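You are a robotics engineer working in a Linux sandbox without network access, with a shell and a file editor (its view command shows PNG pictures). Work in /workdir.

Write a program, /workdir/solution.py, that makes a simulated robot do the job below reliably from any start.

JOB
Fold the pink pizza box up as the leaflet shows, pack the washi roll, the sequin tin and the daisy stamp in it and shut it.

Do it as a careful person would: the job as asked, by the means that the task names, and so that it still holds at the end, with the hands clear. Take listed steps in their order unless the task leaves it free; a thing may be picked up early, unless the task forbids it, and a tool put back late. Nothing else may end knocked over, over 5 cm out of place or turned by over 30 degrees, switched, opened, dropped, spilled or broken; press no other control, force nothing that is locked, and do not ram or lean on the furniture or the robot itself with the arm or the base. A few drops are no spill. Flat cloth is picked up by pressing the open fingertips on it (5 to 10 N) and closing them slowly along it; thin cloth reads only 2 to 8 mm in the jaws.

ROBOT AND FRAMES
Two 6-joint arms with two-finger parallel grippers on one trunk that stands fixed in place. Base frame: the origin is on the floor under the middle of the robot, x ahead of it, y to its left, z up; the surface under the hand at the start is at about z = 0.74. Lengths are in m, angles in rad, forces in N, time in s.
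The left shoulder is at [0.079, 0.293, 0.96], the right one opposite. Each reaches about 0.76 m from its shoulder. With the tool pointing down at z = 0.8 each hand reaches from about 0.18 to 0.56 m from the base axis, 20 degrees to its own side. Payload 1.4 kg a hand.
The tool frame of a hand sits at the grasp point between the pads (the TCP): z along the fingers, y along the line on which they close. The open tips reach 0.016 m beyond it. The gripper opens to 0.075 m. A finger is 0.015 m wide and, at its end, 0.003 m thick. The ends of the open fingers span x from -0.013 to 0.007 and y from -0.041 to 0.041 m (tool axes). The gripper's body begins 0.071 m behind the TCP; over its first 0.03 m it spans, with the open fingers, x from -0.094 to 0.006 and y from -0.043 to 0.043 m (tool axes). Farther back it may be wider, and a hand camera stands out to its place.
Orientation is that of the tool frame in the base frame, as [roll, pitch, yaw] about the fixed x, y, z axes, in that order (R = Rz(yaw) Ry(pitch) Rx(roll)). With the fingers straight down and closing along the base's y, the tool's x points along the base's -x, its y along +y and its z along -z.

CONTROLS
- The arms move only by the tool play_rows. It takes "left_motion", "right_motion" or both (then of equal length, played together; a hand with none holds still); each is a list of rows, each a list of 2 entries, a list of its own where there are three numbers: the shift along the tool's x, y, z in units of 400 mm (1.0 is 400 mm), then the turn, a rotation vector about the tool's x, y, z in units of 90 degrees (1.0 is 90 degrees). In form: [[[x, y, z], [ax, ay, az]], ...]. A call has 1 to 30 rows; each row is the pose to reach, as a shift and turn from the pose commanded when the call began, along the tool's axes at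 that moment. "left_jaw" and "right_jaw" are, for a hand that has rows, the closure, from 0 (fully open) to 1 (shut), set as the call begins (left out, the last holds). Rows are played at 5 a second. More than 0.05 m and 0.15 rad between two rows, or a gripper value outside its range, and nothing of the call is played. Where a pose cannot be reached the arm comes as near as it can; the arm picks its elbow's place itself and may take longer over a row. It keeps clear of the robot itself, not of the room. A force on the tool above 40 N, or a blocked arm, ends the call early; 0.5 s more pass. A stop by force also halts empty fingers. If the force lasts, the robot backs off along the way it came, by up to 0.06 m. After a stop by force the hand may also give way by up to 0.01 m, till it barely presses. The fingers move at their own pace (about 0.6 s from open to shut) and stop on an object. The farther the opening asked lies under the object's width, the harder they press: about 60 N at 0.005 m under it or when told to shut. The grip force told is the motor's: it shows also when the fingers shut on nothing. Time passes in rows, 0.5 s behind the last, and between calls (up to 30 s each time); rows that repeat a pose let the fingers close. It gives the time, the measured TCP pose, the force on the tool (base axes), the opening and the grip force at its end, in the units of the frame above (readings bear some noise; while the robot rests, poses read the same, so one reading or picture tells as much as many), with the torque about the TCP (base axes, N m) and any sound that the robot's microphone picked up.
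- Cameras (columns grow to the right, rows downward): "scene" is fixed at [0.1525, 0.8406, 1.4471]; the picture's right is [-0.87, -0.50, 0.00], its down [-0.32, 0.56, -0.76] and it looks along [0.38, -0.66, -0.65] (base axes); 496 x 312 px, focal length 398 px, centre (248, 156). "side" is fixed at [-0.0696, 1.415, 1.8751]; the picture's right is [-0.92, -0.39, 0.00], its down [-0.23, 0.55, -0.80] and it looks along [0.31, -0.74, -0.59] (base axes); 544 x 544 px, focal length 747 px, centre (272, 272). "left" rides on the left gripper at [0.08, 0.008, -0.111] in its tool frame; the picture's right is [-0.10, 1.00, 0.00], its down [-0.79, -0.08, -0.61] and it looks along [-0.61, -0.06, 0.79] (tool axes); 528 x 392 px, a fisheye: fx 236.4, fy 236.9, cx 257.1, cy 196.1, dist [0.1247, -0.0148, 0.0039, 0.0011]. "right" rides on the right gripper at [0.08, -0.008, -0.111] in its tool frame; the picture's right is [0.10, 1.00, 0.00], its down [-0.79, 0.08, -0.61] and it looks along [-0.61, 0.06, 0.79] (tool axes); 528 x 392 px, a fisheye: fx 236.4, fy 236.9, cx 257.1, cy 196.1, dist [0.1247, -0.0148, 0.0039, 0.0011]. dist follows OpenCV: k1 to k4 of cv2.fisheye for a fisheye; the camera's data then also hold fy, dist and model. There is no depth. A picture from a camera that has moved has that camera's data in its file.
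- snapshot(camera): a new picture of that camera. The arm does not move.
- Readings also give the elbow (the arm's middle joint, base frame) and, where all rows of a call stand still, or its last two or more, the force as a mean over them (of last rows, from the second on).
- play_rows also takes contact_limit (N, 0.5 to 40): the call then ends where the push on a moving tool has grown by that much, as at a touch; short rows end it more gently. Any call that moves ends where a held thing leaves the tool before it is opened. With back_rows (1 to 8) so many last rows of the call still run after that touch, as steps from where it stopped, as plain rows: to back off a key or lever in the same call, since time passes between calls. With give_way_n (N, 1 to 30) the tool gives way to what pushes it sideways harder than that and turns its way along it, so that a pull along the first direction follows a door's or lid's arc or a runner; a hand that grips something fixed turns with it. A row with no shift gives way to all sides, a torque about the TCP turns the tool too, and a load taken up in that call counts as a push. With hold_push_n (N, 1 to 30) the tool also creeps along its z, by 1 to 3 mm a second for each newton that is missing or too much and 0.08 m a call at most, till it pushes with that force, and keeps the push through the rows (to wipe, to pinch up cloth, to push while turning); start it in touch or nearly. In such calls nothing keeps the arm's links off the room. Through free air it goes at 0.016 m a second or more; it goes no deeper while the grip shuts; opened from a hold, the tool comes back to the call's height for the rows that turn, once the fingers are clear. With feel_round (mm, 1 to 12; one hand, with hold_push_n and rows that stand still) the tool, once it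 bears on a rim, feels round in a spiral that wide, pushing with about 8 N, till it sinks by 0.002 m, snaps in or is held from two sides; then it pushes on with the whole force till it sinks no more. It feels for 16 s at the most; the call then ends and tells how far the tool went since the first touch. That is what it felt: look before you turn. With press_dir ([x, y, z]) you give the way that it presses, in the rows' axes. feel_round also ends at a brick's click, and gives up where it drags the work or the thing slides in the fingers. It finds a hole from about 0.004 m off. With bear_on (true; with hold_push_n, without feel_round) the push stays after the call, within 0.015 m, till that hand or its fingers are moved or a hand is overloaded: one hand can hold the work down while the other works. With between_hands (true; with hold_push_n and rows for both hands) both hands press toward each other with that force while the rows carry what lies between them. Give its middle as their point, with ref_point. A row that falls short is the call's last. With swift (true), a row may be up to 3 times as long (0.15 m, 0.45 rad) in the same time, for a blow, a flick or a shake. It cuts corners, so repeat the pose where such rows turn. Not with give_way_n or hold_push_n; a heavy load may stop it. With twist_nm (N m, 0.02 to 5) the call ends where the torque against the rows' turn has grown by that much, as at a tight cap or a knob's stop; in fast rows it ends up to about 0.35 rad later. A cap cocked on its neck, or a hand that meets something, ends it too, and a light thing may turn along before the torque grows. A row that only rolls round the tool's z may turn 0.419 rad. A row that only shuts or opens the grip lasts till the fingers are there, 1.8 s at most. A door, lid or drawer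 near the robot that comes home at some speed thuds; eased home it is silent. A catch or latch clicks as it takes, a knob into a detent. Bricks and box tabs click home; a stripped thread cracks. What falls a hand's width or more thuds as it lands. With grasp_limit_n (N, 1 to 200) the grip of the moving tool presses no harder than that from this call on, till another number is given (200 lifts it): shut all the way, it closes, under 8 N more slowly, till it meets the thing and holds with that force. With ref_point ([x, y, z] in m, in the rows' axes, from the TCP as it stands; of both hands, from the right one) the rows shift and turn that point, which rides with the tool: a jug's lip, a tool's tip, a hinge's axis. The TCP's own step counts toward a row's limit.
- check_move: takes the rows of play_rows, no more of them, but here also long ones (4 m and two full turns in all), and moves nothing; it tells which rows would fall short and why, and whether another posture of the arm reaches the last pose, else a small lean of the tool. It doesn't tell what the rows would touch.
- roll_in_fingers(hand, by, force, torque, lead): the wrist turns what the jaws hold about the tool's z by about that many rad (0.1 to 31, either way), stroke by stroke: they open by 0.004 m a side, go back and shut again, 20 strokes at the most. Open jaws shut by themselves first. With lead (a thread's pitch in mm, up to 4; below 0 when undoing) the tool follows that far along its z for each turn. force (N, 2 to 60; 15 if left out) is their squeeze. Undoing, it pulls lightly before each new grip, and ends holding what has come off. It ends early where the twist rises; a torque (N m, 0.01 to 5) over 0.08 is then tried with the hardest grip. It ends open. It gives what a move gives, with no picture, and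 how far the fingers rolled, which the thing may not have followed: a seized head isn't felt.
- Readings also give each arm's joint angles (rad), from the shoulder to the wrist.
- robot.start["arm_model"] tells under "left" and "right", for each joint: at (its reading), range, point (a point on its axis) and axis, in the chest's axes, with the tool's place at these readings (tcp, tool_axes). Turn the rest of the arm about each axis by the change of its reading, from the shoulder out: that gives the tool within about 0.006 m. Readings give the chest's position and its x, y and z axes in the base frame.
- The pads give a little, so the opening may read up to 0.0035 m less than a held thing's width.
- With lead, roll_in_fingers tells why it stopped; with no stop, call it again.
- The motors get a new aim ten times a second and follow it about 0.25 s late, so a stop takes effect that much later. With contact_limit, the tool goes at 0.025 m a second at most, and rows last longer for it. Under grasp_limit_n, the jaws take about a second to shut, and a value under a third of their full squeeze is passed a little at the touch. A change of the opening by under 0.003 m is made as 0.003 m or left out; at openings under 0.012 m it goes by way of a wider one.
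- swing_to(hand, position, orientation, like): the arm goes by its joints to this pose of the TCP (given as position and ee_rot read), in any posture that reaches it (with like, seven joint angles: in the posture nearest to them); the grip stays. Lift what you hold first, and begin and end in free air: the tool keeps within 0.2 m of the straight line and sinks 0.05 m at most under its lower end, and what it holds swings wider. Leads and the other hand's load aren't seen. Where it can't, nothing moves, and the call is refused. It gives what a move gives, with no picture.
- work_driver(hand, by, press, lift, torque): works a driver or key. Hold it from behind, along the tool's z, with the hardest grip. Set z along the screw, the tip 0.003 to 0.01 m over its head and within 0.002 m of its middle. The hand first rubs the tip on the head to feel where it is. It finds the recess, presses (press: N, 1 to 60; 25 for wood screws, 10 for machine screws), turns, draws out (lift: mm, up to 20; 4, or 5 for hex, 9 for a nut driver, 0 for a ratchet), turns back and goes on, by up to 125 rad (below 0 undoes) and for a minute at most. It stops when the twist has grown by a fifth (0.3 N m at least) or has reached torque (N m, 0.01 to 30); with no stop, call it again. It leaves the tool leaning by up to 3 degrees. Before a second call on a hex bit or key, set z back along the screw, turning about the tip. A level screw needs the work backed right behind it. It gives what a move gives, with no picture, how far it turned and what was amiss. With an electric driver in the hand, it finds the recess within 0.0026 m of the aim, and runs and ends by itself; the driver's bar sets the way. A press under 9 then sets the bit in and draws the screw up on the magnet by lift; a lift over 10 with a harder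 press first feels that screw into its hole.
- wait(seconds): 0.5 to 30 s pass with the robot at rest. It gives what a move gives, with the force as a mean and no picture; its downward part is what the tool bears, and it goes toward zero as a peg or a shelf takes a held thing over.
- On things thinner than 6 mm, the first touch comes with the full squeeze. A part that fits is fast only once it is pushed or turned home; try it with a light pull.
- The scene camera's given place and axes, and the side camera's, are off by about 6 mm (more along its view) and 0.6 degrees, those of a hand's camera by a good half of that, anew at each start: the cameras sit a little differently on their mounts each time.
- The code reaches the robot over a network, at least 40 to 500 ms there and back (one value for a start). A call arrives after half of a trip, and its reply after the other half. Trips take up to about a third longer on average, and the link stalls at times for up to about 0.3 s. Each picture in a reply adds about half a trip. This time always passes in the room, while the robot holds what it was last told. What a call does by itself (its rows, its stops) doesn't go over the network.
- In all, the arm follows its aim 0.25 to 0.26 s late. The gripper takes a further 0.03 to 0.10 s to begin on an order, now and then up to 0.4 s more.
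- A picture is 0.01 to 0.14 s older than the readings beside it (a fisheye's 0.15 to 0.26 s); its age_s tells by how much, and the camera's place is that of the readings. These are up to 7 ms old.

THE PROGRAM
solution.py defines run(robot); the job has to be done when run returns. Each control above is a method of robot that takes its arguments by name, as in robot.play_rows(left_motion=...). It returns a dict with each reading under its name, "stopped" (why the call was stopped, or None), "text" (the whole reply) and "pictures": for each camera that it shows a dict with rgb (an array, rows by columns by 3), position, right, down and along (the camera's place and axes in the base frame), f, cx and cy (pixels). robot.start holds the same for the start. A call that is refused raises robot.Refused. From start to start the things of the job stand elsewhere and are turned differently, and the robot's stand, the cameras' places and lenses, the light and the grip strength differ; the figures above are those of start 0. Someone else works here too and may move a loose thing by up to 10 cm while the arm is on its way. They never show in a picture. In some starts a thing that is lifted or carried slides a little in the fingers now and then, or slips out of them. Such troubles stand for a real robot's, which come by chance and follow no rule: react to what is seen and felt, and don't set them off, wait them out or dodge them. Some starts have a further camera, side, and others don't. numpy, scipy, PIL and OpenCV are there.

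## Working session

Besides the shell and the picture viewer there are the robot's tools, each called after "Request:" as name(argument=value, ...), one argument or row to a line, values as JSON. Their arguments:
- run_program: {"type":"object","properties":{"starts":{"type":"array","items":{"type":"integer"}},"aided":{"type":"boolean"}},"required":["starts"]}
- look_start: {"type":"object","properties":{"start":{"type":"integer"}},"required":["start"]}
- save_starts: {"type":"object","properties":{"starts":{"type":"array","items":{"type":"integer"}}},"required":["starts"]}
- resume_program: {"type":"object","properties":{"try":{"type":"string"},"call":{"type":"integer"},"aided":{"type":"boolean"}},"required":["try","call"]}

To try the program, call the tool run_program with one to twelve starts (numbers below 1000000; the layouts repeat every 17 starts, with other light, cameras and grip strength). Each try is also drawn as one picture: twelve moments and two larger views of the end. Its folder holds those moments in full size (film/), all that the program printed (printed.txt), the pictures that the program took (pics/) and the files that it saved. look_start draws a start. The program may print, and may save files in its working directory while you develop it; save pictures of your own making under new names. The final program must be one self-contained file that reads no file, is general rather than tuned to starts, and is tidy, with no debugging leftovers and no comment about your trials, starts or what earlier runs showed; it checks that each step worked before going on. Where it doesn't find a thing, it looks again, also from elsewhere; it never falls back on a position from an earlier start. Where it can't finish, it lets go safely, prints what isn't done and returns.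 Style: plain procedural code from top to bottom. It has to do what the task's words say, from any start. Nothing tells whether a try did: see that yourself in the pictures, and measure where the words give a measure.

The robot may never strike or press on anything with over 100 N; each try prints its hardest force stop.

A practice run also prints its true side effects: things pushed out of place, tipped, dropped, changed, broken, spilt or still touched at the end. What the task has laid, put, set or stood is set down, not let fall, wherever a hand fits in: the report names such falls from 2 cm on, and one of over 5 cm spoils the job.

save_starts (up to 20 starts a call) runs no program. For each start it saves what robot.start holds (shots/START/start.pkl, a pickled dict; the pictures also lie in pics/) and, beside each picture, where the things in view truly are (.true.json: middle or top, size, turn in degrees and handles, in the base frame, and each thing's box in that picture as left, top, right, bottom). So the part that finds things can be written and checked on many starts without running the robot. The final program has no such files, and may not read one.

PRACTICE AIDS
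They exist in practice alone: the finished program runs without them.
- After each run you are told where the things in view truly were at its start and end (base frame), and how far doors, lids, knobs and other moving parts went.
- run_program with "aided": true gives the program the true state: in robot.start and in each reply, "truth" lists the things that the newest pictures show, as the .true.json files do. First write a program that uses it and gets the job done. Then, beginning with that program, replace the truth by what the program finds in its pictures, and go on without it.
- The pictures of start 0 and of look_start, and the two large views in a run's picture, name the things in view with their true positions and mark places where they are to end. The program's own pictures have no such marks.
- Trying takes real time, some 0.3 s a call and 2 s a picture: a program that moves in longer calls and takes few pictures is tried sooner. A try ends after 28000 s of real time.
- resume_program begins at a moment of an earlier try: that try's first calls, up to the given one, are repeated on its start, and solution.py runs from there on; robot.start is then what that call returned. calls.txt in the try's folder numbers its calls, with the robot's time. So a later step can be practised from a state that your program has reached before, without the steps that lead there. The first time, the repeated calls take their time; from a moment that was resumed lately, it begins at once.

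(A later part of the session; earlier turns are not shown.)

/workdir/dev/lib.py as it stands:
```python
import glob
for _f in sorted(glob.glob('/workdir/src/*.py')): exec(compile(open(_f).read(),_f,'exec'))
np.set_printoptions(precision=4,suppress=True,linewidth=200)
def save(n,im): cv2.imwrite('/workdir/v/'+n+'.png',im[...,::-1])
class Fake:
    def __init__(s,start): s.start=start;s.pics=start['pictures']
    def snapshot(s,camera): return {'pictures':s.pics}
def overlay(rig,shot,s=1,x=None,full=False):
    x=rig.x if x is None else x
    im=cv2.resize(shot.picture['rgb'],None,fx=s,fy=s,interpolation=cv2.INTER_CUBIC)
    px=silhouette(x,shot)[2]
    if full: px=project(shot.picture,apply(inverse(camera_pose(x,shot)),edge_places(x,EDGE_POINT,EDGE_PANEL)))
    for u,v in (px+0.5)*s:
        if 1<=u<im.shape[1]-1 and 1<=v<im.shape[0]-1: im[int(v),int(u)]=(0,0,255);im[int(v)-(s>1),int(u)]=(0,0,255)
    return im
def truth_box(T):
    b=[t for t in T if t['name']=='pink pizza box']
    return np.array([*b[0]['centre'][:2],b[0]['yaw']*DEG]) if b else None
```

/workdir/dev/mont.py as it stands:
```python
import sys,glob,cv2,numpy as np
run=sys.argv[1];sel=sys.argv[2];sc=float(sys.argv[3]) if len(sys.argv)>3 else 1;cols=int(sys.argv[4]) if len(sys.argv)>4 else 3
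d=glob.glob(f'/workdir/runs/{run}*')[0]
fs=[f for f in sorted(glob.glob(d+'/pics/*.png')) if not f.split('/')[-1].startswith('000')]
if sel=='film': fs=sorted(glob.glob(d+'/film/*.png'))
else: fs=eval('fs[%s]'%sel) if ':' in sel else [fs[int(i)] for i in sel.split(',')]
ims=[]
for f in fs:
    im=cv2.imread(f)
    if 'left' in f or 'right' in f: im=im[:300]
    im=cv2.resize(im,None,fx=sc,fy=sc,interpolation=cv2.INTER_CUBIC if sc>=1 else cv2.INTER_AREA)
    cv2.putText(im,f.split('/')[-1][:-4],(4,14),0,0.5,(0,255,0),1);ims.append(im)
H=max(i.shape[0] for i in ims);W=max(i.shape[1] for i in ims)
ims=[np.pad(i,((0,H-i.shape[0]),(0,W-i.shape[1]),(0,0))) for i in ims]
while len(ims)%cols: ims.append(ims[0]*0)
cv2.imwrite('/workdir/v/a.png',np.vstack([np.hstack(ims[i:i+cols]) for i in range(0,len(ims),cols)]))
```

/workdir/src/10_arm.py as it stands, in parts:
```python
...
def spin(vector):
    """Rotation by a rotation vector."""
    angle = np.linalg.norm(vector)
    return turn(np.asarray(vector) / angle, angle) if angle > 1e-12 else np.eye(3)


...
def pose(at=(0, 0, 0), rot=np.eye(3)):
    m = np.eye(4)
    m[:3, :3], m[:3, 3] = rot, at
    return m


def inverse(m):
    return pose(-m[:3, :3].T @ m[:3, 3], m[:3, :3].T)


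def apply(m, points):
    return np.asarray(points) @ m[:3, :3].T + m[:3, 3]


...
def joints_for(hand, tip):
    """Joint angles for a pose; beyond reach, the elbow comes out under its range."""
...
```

Request:
resume_program(
  try="017_start14",
  call=28,
  aided=true,
)

```text
start 14: the program crashed; ended at 81 s after 1 calls; force stops 0; side effects: none; picture: runs/018_start14/film.png
truly, at the start (base frame, m): pink pizza box middle [0.46, 0.279, 0.741], turned -160.0 degrees; washi roll middle [0.593, -0.082, 0.752], turned 99.0 degrees; pink pizza box inside top [0.461, 0.277, 0.743], turned -160.0 degrees; sequin tin middle [0.518, -0.07, 0.752], turned 111.0 degrees; daisy stamp middle [0.45, -0.101, 0.753], turned 91.0 degrees; pink pizza box right back ear middle [0.398, 0.157, 0.741], turned to 0.0 degrees (shut 90.0, open 0.0); pink pizza box right side middle [0.366, 0.244, 0.741], turned to -0.0 degrees (shut 90.0, open 0.0); goods tray middle [0.52, -0.082, 0.746], turned 99.0 degrees; pink pizza box right lid wing middle [0.439, 0.075, 0.741], turned to 0.0 degrees (shut 90.0, open 0.0); pink pizza box right front ear middle [0.333, 0.333, 0.741], turned to -0.0 degrees (shut 90.0, open 0.0); pink pizza box back wall middle [0.492, 0.191, 0.741], turned to -0.0 degrees (shut 90.0, open 0.0); pink pizza box lid flap middle [0.551, 0.03, 0.741], turned to 0.0 degrees (shut 90.0, open 0.0); pink pizza box lid middle [0.522, 0.108, 0.741], turned to 0.0 degrees (shut 90.0, open 0.0); pink pizza box front wall middle [0.428, 0.366, 0.741], turned to -0.0 degrees (shut 90.0, open 0.0); pink pizza box wall top middle [0.419, 0.392, 0.741], turned to -0.0 degrees (shut 90.0, open 0.0); pink pizza box inner wall middle [0.41, 0.417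, 0.741], turned to 0.0 degrees (shut 90.0, open 0.0)
truly, at the end (base frame, m): pink pizza box middle [0.387, 0.248, 0.742], turned -120.0 degrees; washi roll middle [0.593, -0.082, 0.752], turned 99.0 degrees; pink pizza box inside top [0.389, 0.247, 0.743], turned -120.0 degrees; sequin tin middle [0.518, -0.07, 0.752], turned 111.0 degrees; daisy stamp middle [0.45, -0.101, 0.753], turned 91.0 degrees; pink pizza box front wall middle [0.306, 0.294, 0.742], turned to 0.0 degrees (shut 90.0, open 0.0); pink pizza box wall top middle [0.283, 0.308, 0.742], turned to 0.0 degrees (shut 90.0, open 0.0); pink pizza box left front ear middle [0.355, 0.382, 0.742], turned to 0.3 degrees (shut 90.0, open 0.0); pink pizza box left side middle [0.437, 0.335, 0.742], turned to 0.2 degrees (shut 90.0, open 0.0); pink pizza box inner wall middle [0.259, 0.321, 0.742], turned to 0.0 degrees (shut 90.0, open 0.0); pink pizza box right front ear middle [0.255, 0.208, 0.742], turned to 0.2 degrees (shut 90.0, open 0.0); pink pizza box right side middle [0.337, 0.16, 0.742], turned to -0.0 degrees (shut 90.0, open 0.0); pink pizza box back wall middle [0.468, 0.201, 0.742], turned to -0.0 degrees (shut 90.0, open 0.0); pink pizza box left back ear middle [0.518, 0.289, 0.742], turned to 0.4 degrees (shut 90.0, open 0.0); pink pizza box right back ear middle [0.418, 0.114, 0.742], turned to 0.0 degrees (shut 90.0, open 0.0); pink pizza box lid middle [0.545, 0.158, 0.742], turned to 0.0 degrees (shut 90.0, open 0.0)
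truly, parts that move: pink pizza box right back ear turns from 90 (shut) to 0 (open) degrees: 0 at the start, 0 to 0.3 on the way, 0 at the end; pink pizza box right side turns from 90 (shut) to 0 (open) degrees: -0 at the start, -0.1 to -0 on the way, -0 at the end; pink pizza box right lid wing turns from 90 (shut) to 0 (open) degrees: 0 at the start, 0 to 0.1 on the way, 0.1 at the end; pink pizza box right front ear turns from 90 (shut) to 0 (open) degrees: -0 at the start, -0 to 0.3 on the way, 0.2 at the end; pink pizza box back wall turns from 90 (shut) to 0 (open) degrees: -0 at the start, -0 to -0 on the way, -0 at the end; pink pizza box lid flap turns from 90 (shut) to 0 (open) degrees: 0 at the start, 0 to 0 on the way, 0 at the end; pink pizza box lid turns from 90 (shut) to 0 (open) degrees: 0 at the start, 0 to 0 on the way, 0 at the end; pink pizza box front wall turns from 90 (shut) to 0 (open) degrees: -0 at the start, -0 to -0 on the way, 0 at the end
Traceback (most recent call last):
  File "solution.py", line 5, in run
    try: work(rig)
         ~~~~^^^^^
  File "solution.py", line 9, in work
    travel(rig,right=parked('right'))
    ~~~~~~^^^^^^^^^^^^^^^^^^^^^^^^^^^
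  File "/workdir/src/30_move.py", line 104, in travel
    follow(rig, {hand: travel_path(rig, hand, tip, height) for hand, tip in tips.items()}, jaws=jaws, rest=2)
    ~~~~~~^^^^^^^^^^^^^^^^^^^^^^^^^^^^^^^^^^^^^^^^^^^^^^^^^^^^^^^^^^^^^^^^^^^^^^^^^^^^^^^^^^^^^^^^^^^^^^^^^^^
  File "/workdir/src/30_move.py", line 70, in follow
    play(rig, orders, jaws, **options)
    ~~~~^^^^^^^^^^^^^^^^^^^^^^^^^^^^^^
  File "/workdir/src/30_move.py", line 42, in play
    raise Trouble(f"a move ended early: {cause}")
lib.Trouble: a move ended early: stopped in row 21 (right hand): the arm was blocked; the commanded pose is now the measured one
```

```bash
cd /workdir; cat > /tmp/a.py <<'EOF'
import sys,pickle; sys.path.insert(0,'/workdir/dev')
from lib import *
L=pickle.load(open('runs/018_start14/log.pkl','rb'))
e=L[-1];o=e['rig']['ordered']['right']
print(len(e['kw']['right_motion']))
for r in e['kw']['right_motion'][::2]:
    m=o@pose(np.array(r[0])*0.4,spin(np.array(r[1])*np.pi/2))@inverse(TIP_TO_TCP);print(m[:3,3],joints_for('right',m),apply(m,[0.086,0,-0.138]))
r=e['r'];print({k:r[k] for k in r if k.startswith('right') or k in('stopped','time')})
EOF
python3 /tmp/a.py; python3 dev/mont.py 018 film 0.5 4; ls runs/018_start14/film
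```

```text
23
[0.4013 0.1176 0.8505] [ 0.8777  0.833   1.1294  0.718   1.5463 -0.0048] [0.3158 0.0087 0.9357]
[0.4326 0.0387 0.8546] [ 0.7295  0.7498  1.2388  0.7684  1.5465 -0.0056] [ 0.3371 -0.0518  0.9502]
[ 0.4546 -0.0358  0.8672] [ 0.5814  0.6667  1.319   0.8191  1.5469 -0.0064] [ 0.3507 -0.1087  0.969 ]
[ 0.4621 -0.1097  0.879 ] [ 0.4332  0.5837  1.399   0.8699  1.5475 -0.0072] [ 0.3532 -0.1643  0.9868]
[ 0.4562 -0.18    0.89  ] [ 0.2851  0.5006  1.4786  0.921   1.5484 -0.0079] [ 0.3454 -0.2164  1.0034]
[ 0.438  -0.2443  0.9   ] [ 0.1371  0.4176  1.5581  0.9721  1.5494 -0.0086] [ 0.3286 -0.2631  1.0188]
[ 0.4095 -0.3005  0.909 ] [-0.0109  0.3345  1.6373  1.0234  1.5505 -0.0091] [ 0.3043 -0.303   1.033 ]
[ 0.3729 -0.3471  0.917 ] [-0.1589  0.2513  1.7163  1.0748  1.5518 -0.0095] [ 0.2744 -0.3347  1.0458]
[ 0.3305 -0.3828  0.9238] [-0.3068  0.168   1.7952  1.1263  1.5531 -0.0097] [ 0.2408 -0.3578  1.0571]
[ 0.2849 -0.4072  0.9295] [-0.4547  0.0846  1.8739  1.1779  1.5545 -0.0097] [ 0.2057 -0.3718  1.067 ]
[ 0.2618 -0.4151  0.9318] [-0.5287  0.0429  1.9132  1.2037  1.5552 -0.0097] [ 0.1882 -0.3755  1.0713]
[ 0.2618 -0.4151  0.9318] [-0.5287  0.0429  1.9132  1.2037  1.5552 -0.0097] [ 0.1882 -0.3755  1.0713]
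{'stopped': 'stopped in row 21 (right hand): the arm was blocked; the commanded pose is now the measured one', 'time': 81.3, 'right_position': [0.2907, -0.4053, 0.9435], 'right_ee_rot': [3.127, 0.016, 2.705], 'right_wrist_force': [-2.4, 0.7, -0.4], 'right_wrist_torque': [0.0, 0.04, 0.05], 'right_finger_gap': 0.0, 'right_gripper_force': 44.1, 'right_joint angles': [-0.436, 0.094, 0.0, 1.871, 1.162, 1.557, -0.002], 'right_elbow': [0.1001, -0.3189, 1.2229], "right joints allow a turn about the tool's z of": [2.094, -2.094]}
00_0s.png
01_10s.png
02_16s.png
03_23s.png
04_33s.png
05_40s.png
06_47s.png
07_59s.png
08_69s.png
09_74s.png
10_81s.png
11_81s.png
```

```bash
cd /workdir; python3 - <<'EOF'
import cv2,numpy as np,pickle,sys
sys.path.insert(0,'/workdir/dev')
from lib import *
L=pickle.load(open('runs/017_start14/log.pkl','rb'))
r=L[0]['r'];print(r['right_position'],r['right_joint angles'],r['time'])
for e in L:
    if e['name']=='play_rows': print(e['n'],max(len(v) for k,v in e['kw'].items() if 'motion' in k),e['r']['time'],end=' | ')
a=cv2.imread('runs/018_start14/film/11_81s.png');b=cv2.imread('runs/018_start14/film/01_10s.png')
cv2.imwrite('v/a.png',np.hstack([a,b]))
EOF
cat runs/018_start14/calls.txt | tail -3; ls shots/14/pics
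```

```text
[0.2877, -0.3951, 0.9533] [-0.463, 0.038, 0.0, 1.89, 1.173, 1.459, -0.047] 3.8
1 15 3.8 | 3 23 10.5 | 5 14 16.1 | 7 22 23.1 | 9 13 27.8 | 11 14 32.8 | 12 11 35.8 | 14 13 40.4 | 16 21 47.2 | 18 12 51.5 | 20 20 58.8 | 21 5 60.5 | 22 3 61.8 | 23 30 68.8 | 24 5 70.5 | 25 3 71.8 | 26 9 74.4 | 27 74.6 s snapshot
28 76.3 s snapshot
29 81.3 s play_rows
000_left.json
000_left.png
000_left.true.json
000_right.json
000_right.png
000_right.true.json
000_scene.json
000_scene.png
000_scene.true.json
000_side.json
000_side.png
000_side.true.json
```

View /workdir/v/a.png

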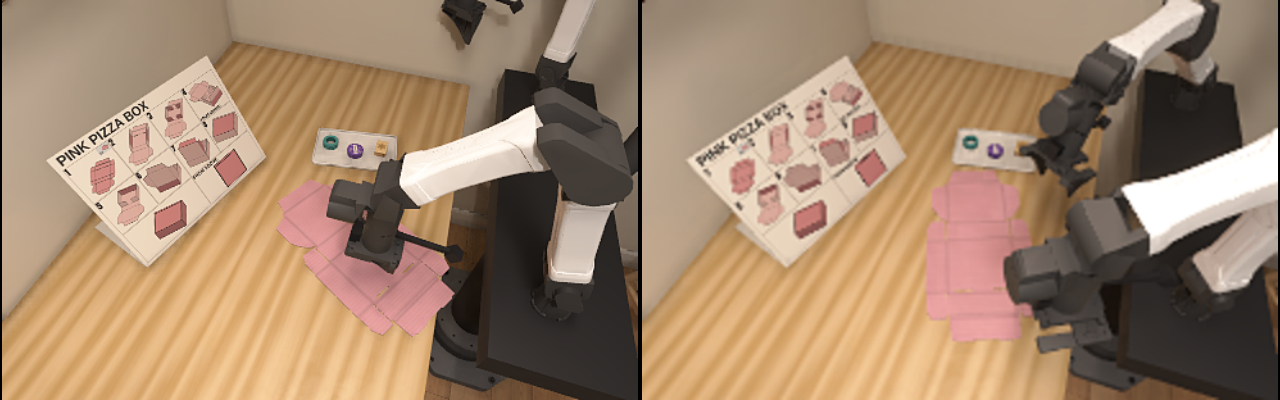

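```bash
cd /workdir; ls; wc -l src/* dev/*.py; cat src/10_arm.py src/20_state.py src/30_move.py
```

```text
dev
geo0.py
kin.py
pics
runs
shots
solution.py
src
start0
v
  154 src/10_arm.py
  109 src/20_state.py
  104 src/30_move.py
   79 src/40_box.py
  186 src/50_see.py
   42 src/60_hand.py
   21 src/62_look.py
   64 src/65_drag.py
   54 dev/arm.py
   19 dev/cal1.py
    9 dev/cal2.py
   37 dev/cal3.py
   25 dev/cam.py
   50 dev/core.py
   21 dev/fr1.py
   20 dev/fr2.py
   12 dev/grip1.py
   47 dev/harness.py
   18 dev/lib.py
   56 dev/model.py
   16 dev/mont.py
   35 dev/outline.py
   18 dev/t1.py
   19 dev/tips0.py
   14 dev/top1.py
 1229 total
from types import SimpleNamespace

import cv2
import numpy as np
from scipy.ndimage import gaussian_filter, map_coordinates
from scipy.spatial.transform import Rotation

MM = 0.001
DEG = np.pi / 180
TABLE = 0.74
HANDS = {"left": 1, "right": -1}
X, Y, Z = np.eye(3)


class Trouble(Exception):
    """A step could not be done."""


# ---------------------------------------------------------------- poses

def turn(axis, angle):
    """Rotation by an angle about a unit axis."""
    x, y, z = axis
    k = np.array([[0, -z, y], [z, 0, -x], [-y, x, 0]])
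    return np.eye(3) + np.sin(angle) * k + (1 - np.cos(angle)) * k @ k


def spin(vector):
    """Rotation by a rotation vector."""
    angle = np.linalg.norm(vector)
    return turn(np.asarray(vector) / angle, angle) if angle > 1e-12 else np.eye(3)


def unspin(rot):
    return Rotation.from_matrix(rot).as_rotvec()


def unit(v):
    return np.asarray(v, float) / np.linalg.norm(v)


def pose(at=(0, 0, 0), rot=np.eye(3)):
    m = np.eye(4)
    m[:3, :3], m[:3, 3] = rot, at
    return m


def inverse(m):
    return pose(-m[:3, :3].T @ m[:3, 3], m[:3, :3].T)


def apply(m, points):
    return np.asarray(points) @ m[:3, :3].T + m[:3, 3]


def nudge(six):
    return pose(six[:3], spin(six[3:]))


def shifted(m, by):
    return pose(m[:3, 3] + by, m[:3, :3])


def between(a, b, step=0.02, swing=0.1):
    """Poses on the straight way from a (left out) to b."""
    shift, twist = b[:3, 3] - a[:3, 3], unspin(a[:3, :3].T @ b[:3, :3])
    n = int(max(np.linalg.norm(shift) / step, np.linalg.norm(twist) / swing)) + 1
    return [pose(a[:3, 3] + shift * k / n, a[:3, :3] @ spin(twist * k / n)) for k in range(1, n + 1)]


def through(poses, step=0.02, swing=0.1):
    return [m for a, b in zip(poses, poses[1:]) for m in between(a, b, step, swing)]


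# ---------------------------------------------------------------- the arms
# A hand's pose is that of the middle between its fingertips, with the tool's axes.

DOWN = np.diag([-1.0, 1, -1])
UPPER_ARM, FOREARM, WRIST_LINK = 0.264, np.array([0.245, 0, 0.06]), 0.074
WRIST_TO_TIP = np.array([0.044, 0, 0.1823])
TIP_TO_TCP = pose((0, 0, -0.016))
JOINT_RANGE = np.array([[-2.58, 3.01], [-1.53, 2.05], [0.25, 3.05], [-1.53, 1.53], [0.04, 3.1], [-2.05, 2.05]])
LINK_MASSES = [(1, 1.47, (0, 0, 0.13)), (2, 0.98, (0.12, 0, 0.055)), (3, 0.47, (0.03, 0, -0.06)),
               (4, 0.4, (0, 0, -0.01)), (5, 0.55, (0.005, 0, 0.07))]
STIFFNESS = np.array([80.0, 80, 80, 10, 10, 10])
BACKLASH = np.array([0.003, 0.0012, 0.0004, 0.0008, 0.001, 0.002])


def arm_base(hand):
    return np.array([0.06, 0.3 * HANDS[hand], 0.96])


def links(hand, q):
    """Place and rotation of each joint's link, and the joints' axes."""
    side = HANDS[hand]
    r0 = turn(Z, -side * q[0])
    r1 = r0 @ turn(Y, q[1])
    r2 = r1 @ turn(Y, q[2] - np.pi / 2)
    r3 = r2 @ turn(Y, q[3] - np.pi / 2)
    r4 = r3 @ turn(X, side * (q[4] - np.pi / 2))
    r5 = r4 @ turn(Z, side * q[5]) @ DOWN
    p0 = arm_base(hand)
    p1 = p0 + r0[:, 0] * 0.02
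    p2 = p1 + r1[:, 2] * UPPER_ARM
    p3 = p2 + r2 @ FOREARM
    p4 = p3 - r3[:, 2] * WRIST_LINK
    axes = np.array([-side * Z, r0[:, 1], r0[:, 1], r0[:, 1], side * r3[:, 0], side * r4[:, 2]])
    return np.array([p0, p1, p2, p3, p4, p4]), (r0, r1, r2, r3, r4, r5), axes


def forward(hand, q):
    places, rots, _ = links(hand, q)
    return pose(places[5] + rots[5] @ WRIST_TO_TIP, rots[5])


def jacobian(hand, q):
    """Speed of the fingertips for each joint."""
    places, rots, axes = links(hand, q)
    return np.cross(axes, places[5] + rots[5] @ WRIST_TO_TIP - places).T


def weight_torques(hand, q):
    places, rots, axes = links(hand, q)
    torques = np.zeros(6)
    for link, mass, middle in LINK_MASSES:
        arm = places[link] + rots[link] @ middle - places[:link + 1]
        torques[:link + 1] += 9.81 * mass * (arm[:, 0] * axes[:link + 1, 1] - arm[:, 1] * axes[:link + 1, 0])
    return torques


def joints_for(hand, tip):
    """Joint angles for a pose; beyond reach, the elbow comes out under its range."""
    side = HANDS[hand]
    wrist = tip[:3, 3] - tip[:3, :3] @ WRIST_TO_TIP - arm_base(hand)
    heading = np.arctan2(wrist[1], wrist[0])
    m = turn(Z, -heading) @ tip[:3, :3] @ DOWN
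    pitch, lean, roll = np.arctan2(m[0, 2], m[2, 2]), np.arcsin(np.clip(-m[1, 2], -1, 1)), np.arctan2(m[1, 0], m[1, 1])
    out = np.hypot(wrist[0], wrist[1]) - 0.02 + WRIST_LINK * np.sin(pitch)
    up = wrist[2] + WRIST_LINK * np.cos(pitch)
    fore = np.linalg.norm(FOREARM)
    cosine = (out ** 2 + up ** 2 - UPPER_ARM ** 2 - fore ** 2) / (2 * UPPER_ARM * fore)
    bend = np.arccos(np.clip(cosine, -1, 1)) - max(cosine - 1, 0)
    shoulder = np.arctan2(out, up) - np.arctan2(fore * np.sin(bend), UPPER_ARM + fore * np.cos(bend))
    elbow = bend + np.arctan2(FOREARM[2], FOREARM[0])
    return np.array([-side * heading, shoulder, elbow, pitch - shoulder - elbow + np.pi,
                     np.pi / 2 + side * lean, side * roll])


def joint_room(hand, tip):
    """How far (rad) the tightest joint is from its end; a nearly straight elbow counts as tight."""
    q = joints_for(hand, tip)
    room = np.minimum(q - JOINT_RANGE[:, 0], JOINT_RANGE[:, 1] - q)
    room[2] = min(room[2], 0.5 * (q[2] - JOINT_RANGE[2, 0]))
    return room.min()
# ---------------------------------------------------------------- what is known
# One Kalman filter holds each arm's errors, the fixed cameras' errors, the box's place and its creases.

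HINGES = ["left side", "right side", "left front ear", "right front ear", "left back ear", "right back ear",
          "front wall", "wall top", "inner wall", "back wall", "lid", "left wing", "right wing", "flap"]
ARM_ERRORS = {
    "zero": ([0, 0, 0, 0, 0, 0], [0.015, 0.015, 0.015, 0.025, 0.025, 0.025]),
    "sag": ([0.001, 0.0007, 0.0013, 0.006, 0.018, 0.005], [1e-5, 0.0006, 0.001, 0.005, 0.012, 0.005]),
    "base": ([0] * 6, [0.004] * 3 + [0.008] * 3),
    "mount": ([0] * 6, [0.003] * 3 + [0.006] * 3),
    "drift": ([0] * 6, [0.0012] * 3 + [0.003] * 3)}
UNKNOWNS = {(hand, name): prior for hand in HANDS for name, prior in ARM_ERRORS.items()}
UNKNOWNS.update({camera: ([0] * 6, [0.007] * 3 + [0.011] * 3) for camera in ("scene", "side")})
UNKNOWNS["box"] = ([0] * 3, [0.02, 0.02, 0.1])
UNKNOWNS.update({hinge: ([0], [0.1 * DEG]) for hinge in HINGES})
ENDS = np.cumsum([len(mean) for mean, _ in UNKNOWNS.values()])
SLOT = {key: np.arange(end - len(mean), end) for (key, (mean, _)), end in zip(UNKNOWNS.items(), ENDS)}
HINGE_SLOTS = np.concatenate([SLOT[hinge] for hinge in HINGES])


def read_tcp(reply, hand):
    return pose(reply[hand + "_position"], Rotation.from_euler("xyz", reply[hand + "_ee_rot"]).as_matrix())


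def given_camera(picture):
    return pose(picture["position"], np.array([picture["right"], picture["down"], picture["along"]]).T)


def new_rig(robot):
    start = robot.start
    rig = SimpleNamespace(robot=robot, reply=start, ordered={}, heading={}, mount={}, aim={}, jaw={}, push={})
    rig.x = np.concatenate([mean for mean, _ in UNKNOWNS.values()]).astype(float)
    rig.cov = np.diag(np.concatenate([spread for _, spread in UNKNOWNS.values()]) ** 2)
    rig.fixed_cameras = [name for name in ("scene", "side") if name in start["pictures"]]
    for hand in HANDS:
        rig.ordered[hand] = read_tcp(start, hand)
        rig.heading[hand] = np.zeros(6)
        rig.jaw[hand] = 0.0
        rig.push[hand] = np.zeros(3)
        rig.mount[hand] = TIP_TO_TCP @ inverse(rig.ordered[hand]) @ given_camera(start["pictures"][hand])
        rig.aim[hand] = tip_pose(rig, hand)
    return rig


def read_joints(rig, hand):
    return joints_for(hand, read_tcp(rig.reply, hand) @ inverse(TIP_TO_TCP))


def base_error(x, hand):
    about = pose(arm_base(hand))
    return about @ nudge(x[SLOT[hand, "base"]]) @ inverse(about)


def joint_error(x, hand, q, heading, push):
    load = weight_torques(hand, q) - jacobian(hand, q).T @ push
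    return x[SLOT[hand, "zero"]] + x[SLOT[hand, "sag"]] * load - BACKLASH * heading


def true_tip(x, hand, q, heading, push):
    tip = base_error(x, hand) @ forward(hand, q + joint_error(x, hand, q, heading, push))
    drift = x[SLOT[hand, "drift"]]
    return pose(tip[:3, 3] + drift[:3], spin(drift[3:]) @ tip[:3, :3])


def tip_pose(rig, hand):
    """Where the fingertips truly are."""
    return true_tip(rig.x, hand, read_joints(rig, hand), rig.heading[hand], rig.push[hand])


def motor_angles(rig, hand, tip, push):
    """What the joints read when the fingertips truly have this pose."""
    drift = rig.x[SLOT[hand, "drift"]]
    tip = pose(tip[:3, 3] - drift[:3], spin(-drift[3:]) @ tip[:3, :3])
    q = joints_for(hand, inverse(base_error(rig.x, hand)) @ tip)
    return q - joint_error(rig.x, hand, q, 0, push)


def box_pose(x):
    """The box's frame: on the table under the middle of its floor, y toward the lid."""
    px, py, yaw = x[SLOT["box"]]
    return pose((px, py, TABLE), turn(Z, yaw))


def crease(rig, hinge):
    """A crease's angle in degrees."""
    return float(rig.x[SLOT[hinge][0]]) / DEG


def forget(rig, key, spread, value=None):
    """Make something uncertain again, around a new value if one is given."""
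    slot = SLOT[key]
    rig.cov[slot, :] = 0
    rig.cov[:, slot] = 0
    rig.cov[slot, slot] = np.square(spread)
    if value is not None:
        rig.x[slot] = value


def loosen(rig, key, spread):
    rig.cov[SLOT[key], SLOT[key]] += np.square(spread)


def fade_drift(rig, hand, keep):
    """What a picture showed of an arm's leftover error holds less the farther the arm moves."""
    slot = SLOT[hand, "drift"]
    rig.x[slot] *= keep
    rig.cov[slot, :] *= keep
    rig.cov[:, slot] *= keep
    loosen(rig, (hand, "drift"), np.array(ARM_ERRORS["drift"][1]) * np.sqrt(1 - keep ** 2))
# ---------------------------------------------------------------- moving

NO_PUSH = np.zeros(3)


def dead_band(hand, q):
    """How far each joint trails its order through friction."""
    return np.array([0.007, 0.014, 0.014, 0.014, 0.013, 0.013]) + [0, 0.001, 0, 0, 0, 0] * np.abs(weight_torques(hand, q))


def blend(a, b, share):
    twist = unspin(a[:3, :3].T @ b[:3, :3])
    return pose(a[:3, 3] + share * (b[:3, 3] - a[:3, 3]), a[:3, :3] @ spin(share * twist))


def play(rig, orders, jaws=None, **options):
    """Send TCP poses to the robot as rows, both hands in step."""
    count = max(len(path) for path in orders.values())
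    paths = {hand: [rig.ordered[hand]] + path + path[-1:] * (count - len(path)) for hand, path in orders.items()}
    steps = []
    for i in range(count):
        parts = max(len(between(path[i], path[i + 1], 0.048, 0.145)) for path in paths.values())
        for k in range(1, parts + 1):
            steps.append({hand: blend(path[i], path[i + 1], k / parts) for hand, path in paths.items()})
    for first in range(0, len(steps), 30):
        batch = steps[first:first + 30]
        call = dict(options)
        for hand in paths:
            back = inverse(rig.ordered[hand])
            rows = [back @ step[hand] for step in batch]
            call[hand + "_motion"] = [[(m[:3, 3] / 0.4).tolist(), (unspin(m[:3, :3]) / (np.pi / 2)).tolist()] for m in rows]
            if jaws and hand in jaws:
                call[hand + "_jaw"] = rig.jaw[hand] = float(jaws[hand])
        rig.reply = rig.robot.play_rows(**call)
        cause = rig.reply["stopped"] or next((key for key in rig.reply if "out of reach" in key), None)
        for hand in paths:
            rig.ordered[hand] = read_tcp(rig.reply, hand) if cause else batch[-1][hand]
            if cause:
                rig.push[hand] = NO_PUSH
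                rig.aim[hand] = tip_pose(rig, hand)
        if cause:
            raise Trouble(f"a move ended early: {cause}")


def follow(rig, paths, pushes=None, jaws=None, rest=1, **options):
    """Move the fingertips through poses, one a row, leading each joint by its friction.

    pushes gives a hand a force (base axes) to bear on what it touches: one to build up to, or one a row."""
    orders = {}
    for hand, path in paths.items():
        before = start = motor_angles(rig, hand, rig.aim[hand], rig.push[hand])
        forces = np.asarray((pushes or {}).get(hand, rig.push[hand]), float)
        if forces.ndim == 1:
            path = path + path[-1:] * (int(np.linalg.norm(forces - rig.push[hand]) / 2.5) - len(path))
            forces = np.linspace(rig.push[hand], forces, len(path) + 1)[1:]
        orders[hand] = []
        last = joints_for(hand, rig.aim[hand])
        for tip, force in zip(path, forces):
            if joint_room(hand, tip) < -0.02:
                raise Trouble(f"the {hand} arm can't reach {np.round(tip[:3, 3], 3)}")
            q, plain = motor_angles(rig, hand, tip, force), joints_for(hand, tip)
            heading = rig.heading[hand] = np.clip(rig.heading[hand] + (plain - last) / 0.002, -1, 1)
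            lead = heading * (dead_band(hand, q) + BACKLASH) + jacobian(hand, q).T @ force / STIFFNESS
            ordered = np.clip(q + lead, JOINT_RANGE[:, 0] + 0.01, JOINT_RANGE[:, 1] - 0.01)
            orders[hand].append(forward(hand, ordered) @ TIP_TO_TCP)
            before, last = q, plain
        orders[hand] += orders[hand][-1:] * rest
        rig.aim[hand], rig.push[hand] = path[-1], forces[-1]
        fade_drift(rig, hand, np.exp(-np.linalg.norm(before - start)))
    play(rig, orders, jaws, **options)


def go(rig, hand, *poses, jaw=None, push=None, step=0.02, swing=0.1, **options):
    """Move one hand along straight lines through the poses."""
    follow(rig, {hand: through([rig.aim[hand], *poses], step, swing)},
           None if push is None else {hand: push}, None if jaw is None else {hand: jaw}, **options)


def bear(rig, **pushes):
    """Change what the hands push with, where they are."""
    follow(rig, {hand: [rig.aim[hand]] for hand in pushes}, pushes)


def arc_by_joints(hand, a, b):
    """Poses from a (left out) to b with all joints turning evenly."""
    qa, qb = joints_for(hand, a), joints_for(hand, b)
    count = int(max(np.abs(qb - qa).max() / 0.11, np.linalg.norm(b[:3, 3] - a[:3, 3]) / 0.03)) + 1
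    return [forward(hand, qa + (qb - qa) * k / count) for k in range(1, count + 1)]


def raised(tip, height):
    """The same pose, no lower than a height over the table."""
    return shifted(tip, Z * max(TABLE + height - tip[2, 3], 0))


def travel_path(rig, hand, tip, height):
    """Up to a height over the table, across and down to a pose."""
    a, b = raised(rig.aim[hand], height), raised(tip, height)
    across = [raised(m, height) for m in arc_by_joints(hand, a, b)]
    return between(rig.aim[hand], a, 0.02) + across + between(b, tip, 0.02)


def travel(rig, height=0.09, jaws=None, **tips):
    follow(rig, {hand: travel_path(rig, hand, tip, height) for hand, tip in tips.items()}, jaws=jaws, rest=2)
```

```bash
cd /workdir; cat src/40_box.py src/50_see.py
```

```text
# ---------------------------------------------------------------- the box
# Panels of the flat blank in mm: parent, a point of the crease, the crease's axis, the outline.

BOARD = 0.0028


def both_sides(name, parent, pivot, axis, outline):
    mirrored = [(-x, y) for x, y in outline[::-1]]
    parents = [side + " " + parent if parent == "side" else parent for side in ("right", "left")]
    return {"right " + name: (parents[0], pivot, axis, outline),
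            "left " + name: (parents[1], (-pivot[0], pivot[1]), (axis[0], -axis[1]), mirrored)}


def symmetric(half):
    return half + [(-x, y) for x, y in half[::-1]]


PANELS = {
    "floor": (None, (0, 0), (1, 0), symmetric([(76.5, -69.2), (76.5, 69.2)])),
    **both_sides("side", "floor", (76.5, 0), (0, -1), [(76.5, -65.8), (124.8, -65.8), (124.8, 65.8), (76.5, 65.8)]),
    **both_sides("front ear", "side", (0, -65.8), (-1, 0),
                 [(79.5, -65.8), (79.5, -124.5), (113, -124.5), (123, -105.5), (123, -65.8)]),
    **both_sides("back ear", "side", (0, 65.8), (1, 0),
                 [(79.5, 65.8), (123, 65.8), (123, 101), (113, 120.5), (79.5, 120.5)]),
    "front wall": ("floor", (0, -69.2), (-1, 0), symmetric([(77.7, -117.1), (77.7, -69.2)])),
    "wall top": ("front wall", (0, -117.1), (-1, 0), symmetric([(74.4, -123.8), (74.4, -117.1)])),
    "inner wall": ("wall top", (0, -123.8), (-1, 0), symmetric([(72, -169.3), (74.4, -123.8)])),
    "back wall": ("floor", (0, 69.2), (1, 0), symmetric([(76.5, 69.2), (76.5, 117)])),
    "lid": ("back wall", (0, 117), (1, 0), symmetric([(72.3, 117), (72.3, 245.8)])),
    **both_sides("wing", "lid", (71.7, 0), (0, -1),
                 [(72.3, 123), (84, 129.5), (94, 139.5), (104, 152.5), (112.5, 168), (112.5, 222.5), (72.3, 238)]),
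    "flap": ("lid", (0, 245.8), (1, 0), symmetric([(68.5, 245.8), (56.5, 284.5)]))}
OUTLINES = {name: np.array([(x, y, 0) for x, y in panel[3]]) * MM for name, panel in PANELS.items()}


def panel_poses(angles):
    """For crease angles (rad, by name): where each panel's flat outline stands in the box's frame."""
    poses = {"floor": pose((0, 0, BOARD / 2))}
    for name, (parent, pivot, axis, _) in PANELS.items():
        if parent:
            at, rot = np.array([*pivot, 0]) * MM, turn((*axis, 0), angles[name])
            poses[name] = poses[parent] @ pose(at - rot @ at, rot)
    return poses


def placed_panels(x):
    frame = box_pose(x)
    return {name: frame @ m for name, m in panel_poses(dict(zip(HINGES, x[HINGE_SLOTS]))).items()}


def edge_samples():
    """Points along the panels' outlines: panel, place, direction along the edge."""
    samples = []
    for number, outline in enumerate(OUTLINES.values()):
        for a, b in zip(outline, np.roll(outline, -1, 0)):
            length = np.linalg.norm(b - a)
            count = int((length - 0.004) / 0.004)
            for s in np.linspace(0.002, length - 0.002, count + 2)[1:-1] if length > 0.009 else ():
                samples.append((number, a + (b - a) * s / length, (b - a) / length))
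    return [np.array(column) for column in zip(*samples)]


EDGE_PANEL, EDGE_POINT, EDGE_ALONG = edge_samples()


def first_hit(panels, origin, directions):
    """For rays from one point: distance to the nearest panel (inf for none) and that panel's number."""
    nearest, which = np.full(len(directions), np.inf), np.full(len(directions), -1)
    for number, (name, outline) in enumerate(OUTLINES.items()):
        back = inverse(panels[name])
        start, ways = apply(back, origin), directions @ back[:3, :3].T
        sides = np.roll(outline, -1, 0) - outline
        outward = np.c_[sides[:, 1], -sides[:, 0]] / np.linalg.norm(sides, axis=1)[:, None]
        for face in (-BOARD / 2, 0, BOARD / 2):
            far = (face - start[2]) / (ways[:, 2] + 1e-12)
            spots = start[:2] + far[:, None] * ways[:, :2]
            inside = (spots @ outward.T - (outline[:, :2] * outward).sum(1) < 0).all(1) & (far > 0) & (far < nearest)
            nearest[inside], which[inside] = far[inside], number
    return nearest, which
# ---------------------------------------------------------------- seeing

OPEN_TIPS = np.array([[0.006, -0.0386, 0], [0.006, 0.0386, 0]])


def project(picture, points):
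    """Pixels of points given in the camera's frame."""
    x, y, z = np.moveaxis(points, -1, 0)
    if picture.get("model") == "fisheye":
        off = np.hypot(x, y) + 1e-12
        scale = fisheye_radius(picture, np.arctan2(off, z)) / off
    else:
        scale = 1 / np.maximum(z, 1e-6)
    return np.stack([picture["cx"] + picture["f"] * x * scale,
                     picture["cy"] + picture.get("fy", picture["f"]) * y * scale], -1)


def fisheye_radius(picture, angle):
    return angle * np.polyval([*picture["dist"][::-1], 1], angle ** 2)


def rays(picture, pixels):
    """Directions, in the camera's frame, through pixels."""
    x = (pixels[..., 0] - picture["cx"]) / picture["f"]
    y = (pixels[..., 1] - picture["cy"]) / picture.get("fy", picture["f"])
    off = np.hypot(x, y) + 1e-12
    if picture.get("model") == "fisheye":
        angles = np.linspace(0, 1.6, 800)
        angle = np.interp(off, fisheye_radius(picture, angles), angles)
    else:
        angle = np.arctan(off)
    return np.stack([x / off * np.sin(angle), y / off * np.sin(angle), np.cos(angle)], -1)


def take(rig, camera):
    """A picture, with what is needed to tell where it was taken from."""
    shot = SimpleNamespace(camera=camera, picture=rig.robot.snapshot(camera=camera)["pictures"][camera])
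    if camera in HANDS:
        shot.arm = read_joints(rig, camera), rig.heading[camera], rig.push[camera]
        shot.mount = rig.mount[camera]
    shot.rgb = shot.picture["rgb"].astype(np.float32) + 2
    shot.pink = np.log(shot.rgb[..., 2] / shot.rgb[..., 1])
    shot.red = np.log(shot.rgb[..., 0] / shot.rgb[..., 1])
    shot.bright = np.log(shot.rgb.mean(-1))
    return shot


def camera_pose(x, shot):
    if shot.camera in HANDS:
        return true_tip(x, shot.camera, *shot.arm) @ shot.mount @ nudge(x[SLOT[shot.camera, "mount"]])
    return given_camera(shot.picture) @ nudge(x[SLOT[shot.camera]])


def camera_slots(shot):
    if shot.camera in HANDS:
        return np.concatenate([SLOT[shot.camera, name] for name in ARM_ERRORS])
    return SLOT[shot.camera]


def sample(image, pixels):
    return map_coordinates(image, [pixels[..., 1], pixels[..., 0]], order=1, cval=np.nan)


def slopes(function, x, slots):
    """A function's value and its derivatives by some of the unknowns."""
    value = function(x)
    matrix = np.zeros((len(value), len(x)))
    for slot in slots:
        moved = x.copy()
        moved[slot] += 1e-6
        matrix[:, slot] = (function(moved) - value) / 1e-6
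    return value, matrix


def kalman(x, cov, matrix, misses, weights):
    """Update with misses = measured - predicted, each weighed by one over its variance."""
    information = (matrix * weights[:, None]).T @ matrix
    cov = np.linalg.solve(np.eye(len(x)) + cov @ information, cov)
    cov = (cov + cov.T) / 2
    return x + cov @ matrix.T @ (weights * misses), cov


def find_fingertip(shot, near):
    """The pixel of the dark point of a finger, or None."""
    u, v = np.round(near).astype(int) - (18, 16)
    window = cv2.resize(np.exp(shot.bright[v:v + 40, u:u + 36]), None, fx=4, fy=4, interpolation=cv2.INTER_CUBIC)
    dark, light = np.percentile(window[-40:], 10), np.median(window[:60])
    if light < 1.8 * dark:
        return None
    _, labels, stats, _ = cv2.connectedComponentsWithStats((window < (dark + light) / 2).astype(np.uint8))
    rows, columns = np.nonzero(labels == 1 + stats[1:, cv2.CC_STAT_AREA].argmax())
    top = rows < rows.min() + 8
    if rows.min() == 0 or np.ptp(columns[top]) > 32:
        return None
    return np.array([u + (columns[top].mean() + 0.5) / 4 - 0.5, v + rows.min() / 4 - 0.5])


def fit_fingertips(rig, shot):
    """Learn from the open fingers how the hand's camera sits. True if both tips were seen."""
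    slot = SLOT[shot.camera, "mount"]

    def pixels(x):
        return project(shot.picture, apply(inverse(shot.mount @ nudge(x[slot])), OPEN_TIPS)).ravel()

    expected, matrix = slopes(pixels, rig.x, slot)
    found = [find_fingertip(shot, near) for near in expected.reshape(2, 2)]
    if any(tip is None for tip in found):
        return False
    rig.x, rig.cov = kalman(rig.x, rig.cov, matrix, np.ravel(found) - expected, np.full(4, 0.5 ** -2))
    return True


def edge_places(x, points, which):
    stack = np.array(list(placed_panels(x).values()))[which]
    return np.einsum("nij,nj->ni", stack[:, :3, :3], points) + stack[:, :3, 3]


def silhouette(x, shot):
    """The edge samples on the box's outline in a picture: panel, point, pixel, outward normal, free width."""
    camera, panels = camera_pose(x, shot), placed_panels(x)
    back = inverse(camera)
    rots = np.array(list(panels.values()))[EDGE_PANEL, :3, :3]
    places = edge_places(x, EDGE_POINT, EDGE_PANEL)
    along = np.einsum("nij,nj->ni", rots, EDGE_ALONG)
    across = np.cross(along, places - camera[:3, 3])
    across /= np.linalg.norm(across, axis=1)[:, None]
    across *= np.sign((across * np.cross(along, rots[:, :, 2])).sum(1))[:, None]
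    points = EDGE_POINT + np.outer(np.sign((across * rots[:, :, 2]).sum(1)), Z) * BOARD / 2
    places = edge_places(x, points, EDGE_PANEL)
    pixels = project(shot.picture, apply(back, places))
    ahead = project(shot.picture, apply(back, places + along * 1e-4)) - pixels
    normals = np.c_[ahead[:, 1], -ahead[:, 0]] / (np.linalg.norm(ahead, axis=1)[:, None] + 1e-12)
    normals *= np.sign((normals * (project(shot.picture, apply(back, places + across * 1e-4)) - pixels)).sum(1))[:, None]
    height, width = shot.pink.shape
    keep = (pixels > 3).all(1) & (pixels < (width - 4, height - 4)).all(1) & (apply(back, places)[:, 2] > 0.02)
    for offset in (0.7, 2.5, 5):
        ways = rays(shot.picture, pixels + offset * normals) @ camera[:3, :3].T
        keep &= first_hit(panels, camera[:3, 3], ways)[1] < 0
    return EDGE_PANEL[keep], points[keep], pixels[keep], normals[keep]


def find_edges(shot, pixels, normals, reach):
    """How far along each normal the pink ends (nan where it doesn't)."""
    steps = np.arange(-reach.max() - 3, reach.max() + 3.1, 0.5)
    line = pixels[:, None] + steps[:, None] * normals[:, None]
    sideways = np.c_[normals[:, 1], -normals[:, 0]][:, None]
    pink, red, bright = (sum(sample(image, line + k * sideways) for k in (-1.5, 0, 1.5)) / 3
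                         for image in (shot.pink, shot.red, shot.bright))
    fall = (pink[:, :-4] - pink[:, 4:])[:, 4:-4]
    steps = steps[6:-6]
    plausible = ((bright[:, 12:] > bright[:, :-12] - 0.7) & (bright[:, :-12] > bright[:, 12:] - 1.3)
                 & (red[:, :-12] > red[:, 12:] - 0.03) & (np.abs(steps) <= reach[:, None]))
    score = np.nan_to_num(np.where(plausible, fall, 0)) * (1 - 0.3 * (steps / reach[:, None]) ** 2)
    rows, best = np.arange(len(pixels)), np.clip(score.argmax(1), 1, len(steps) - 2)
    a, b, c = fall[rows, best - 1], fall[rows, best], fall[rows, best + 1]
    peak = (score[rows, best] > 0.08) & (b >= a) & (b >= c)
    return np.where(peak, steps[best] + 0.25 * (a - c) / (a - 2 * b + c - 1e-9), np.nan)


def fit_box(rig, shot):
    """Update the filter from the box's outline in a picture. Gives the share of the outline that fitted."""
    slots = np.concatenate([camera_slots(shot), SLOT["box"], HINGE_SLOTS])
    x, cov = rig.x, rig.cov
    for widest in (36, 24, 14, 8, 5, 3, 3):
        which, points, pixels, normals = silhouette(x, shot)
        if len(pixels) < 10:
            return 0.0

        def outward(state):
            seen = apply(inverse(camera_pose(state, shot)), edge_places(state, points, which))
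            return (project(shot.picture, seen) * normals).sum(1)

        _, matrix = slopes(outward, x, slots)
        reach = np.clip(3 * np.sqrt(np.einsum("ni,ij,nj->n", matrix, rig.cov, matrix)), 3, widest)
        offsets = find_edges(shot, pixels, normals, reach)
        found = np.isfinite(offsets)
        misses = np.nan_to_num(offsets) + matrix @ (x - rig.x)
        left = np.nan_to_num(offsets)
        for scale in (0.5, 0.3, 0.2):
            weights = found / (1 + (left / np.maximum(scale * reach, 0.7)) ** 2) ** 2 / (0.6 + reach / 8) ** 2
            x, cov = kalman(rig.x, rig.cov, matrix, misses, weights)
            left = misses - matrix @ (x - rig.x)
    share = np.mean(found & (np.abs(left) < 1.2))
    if share > 0.3:
        rig.x, rig.cov = x, cov
    return share
```

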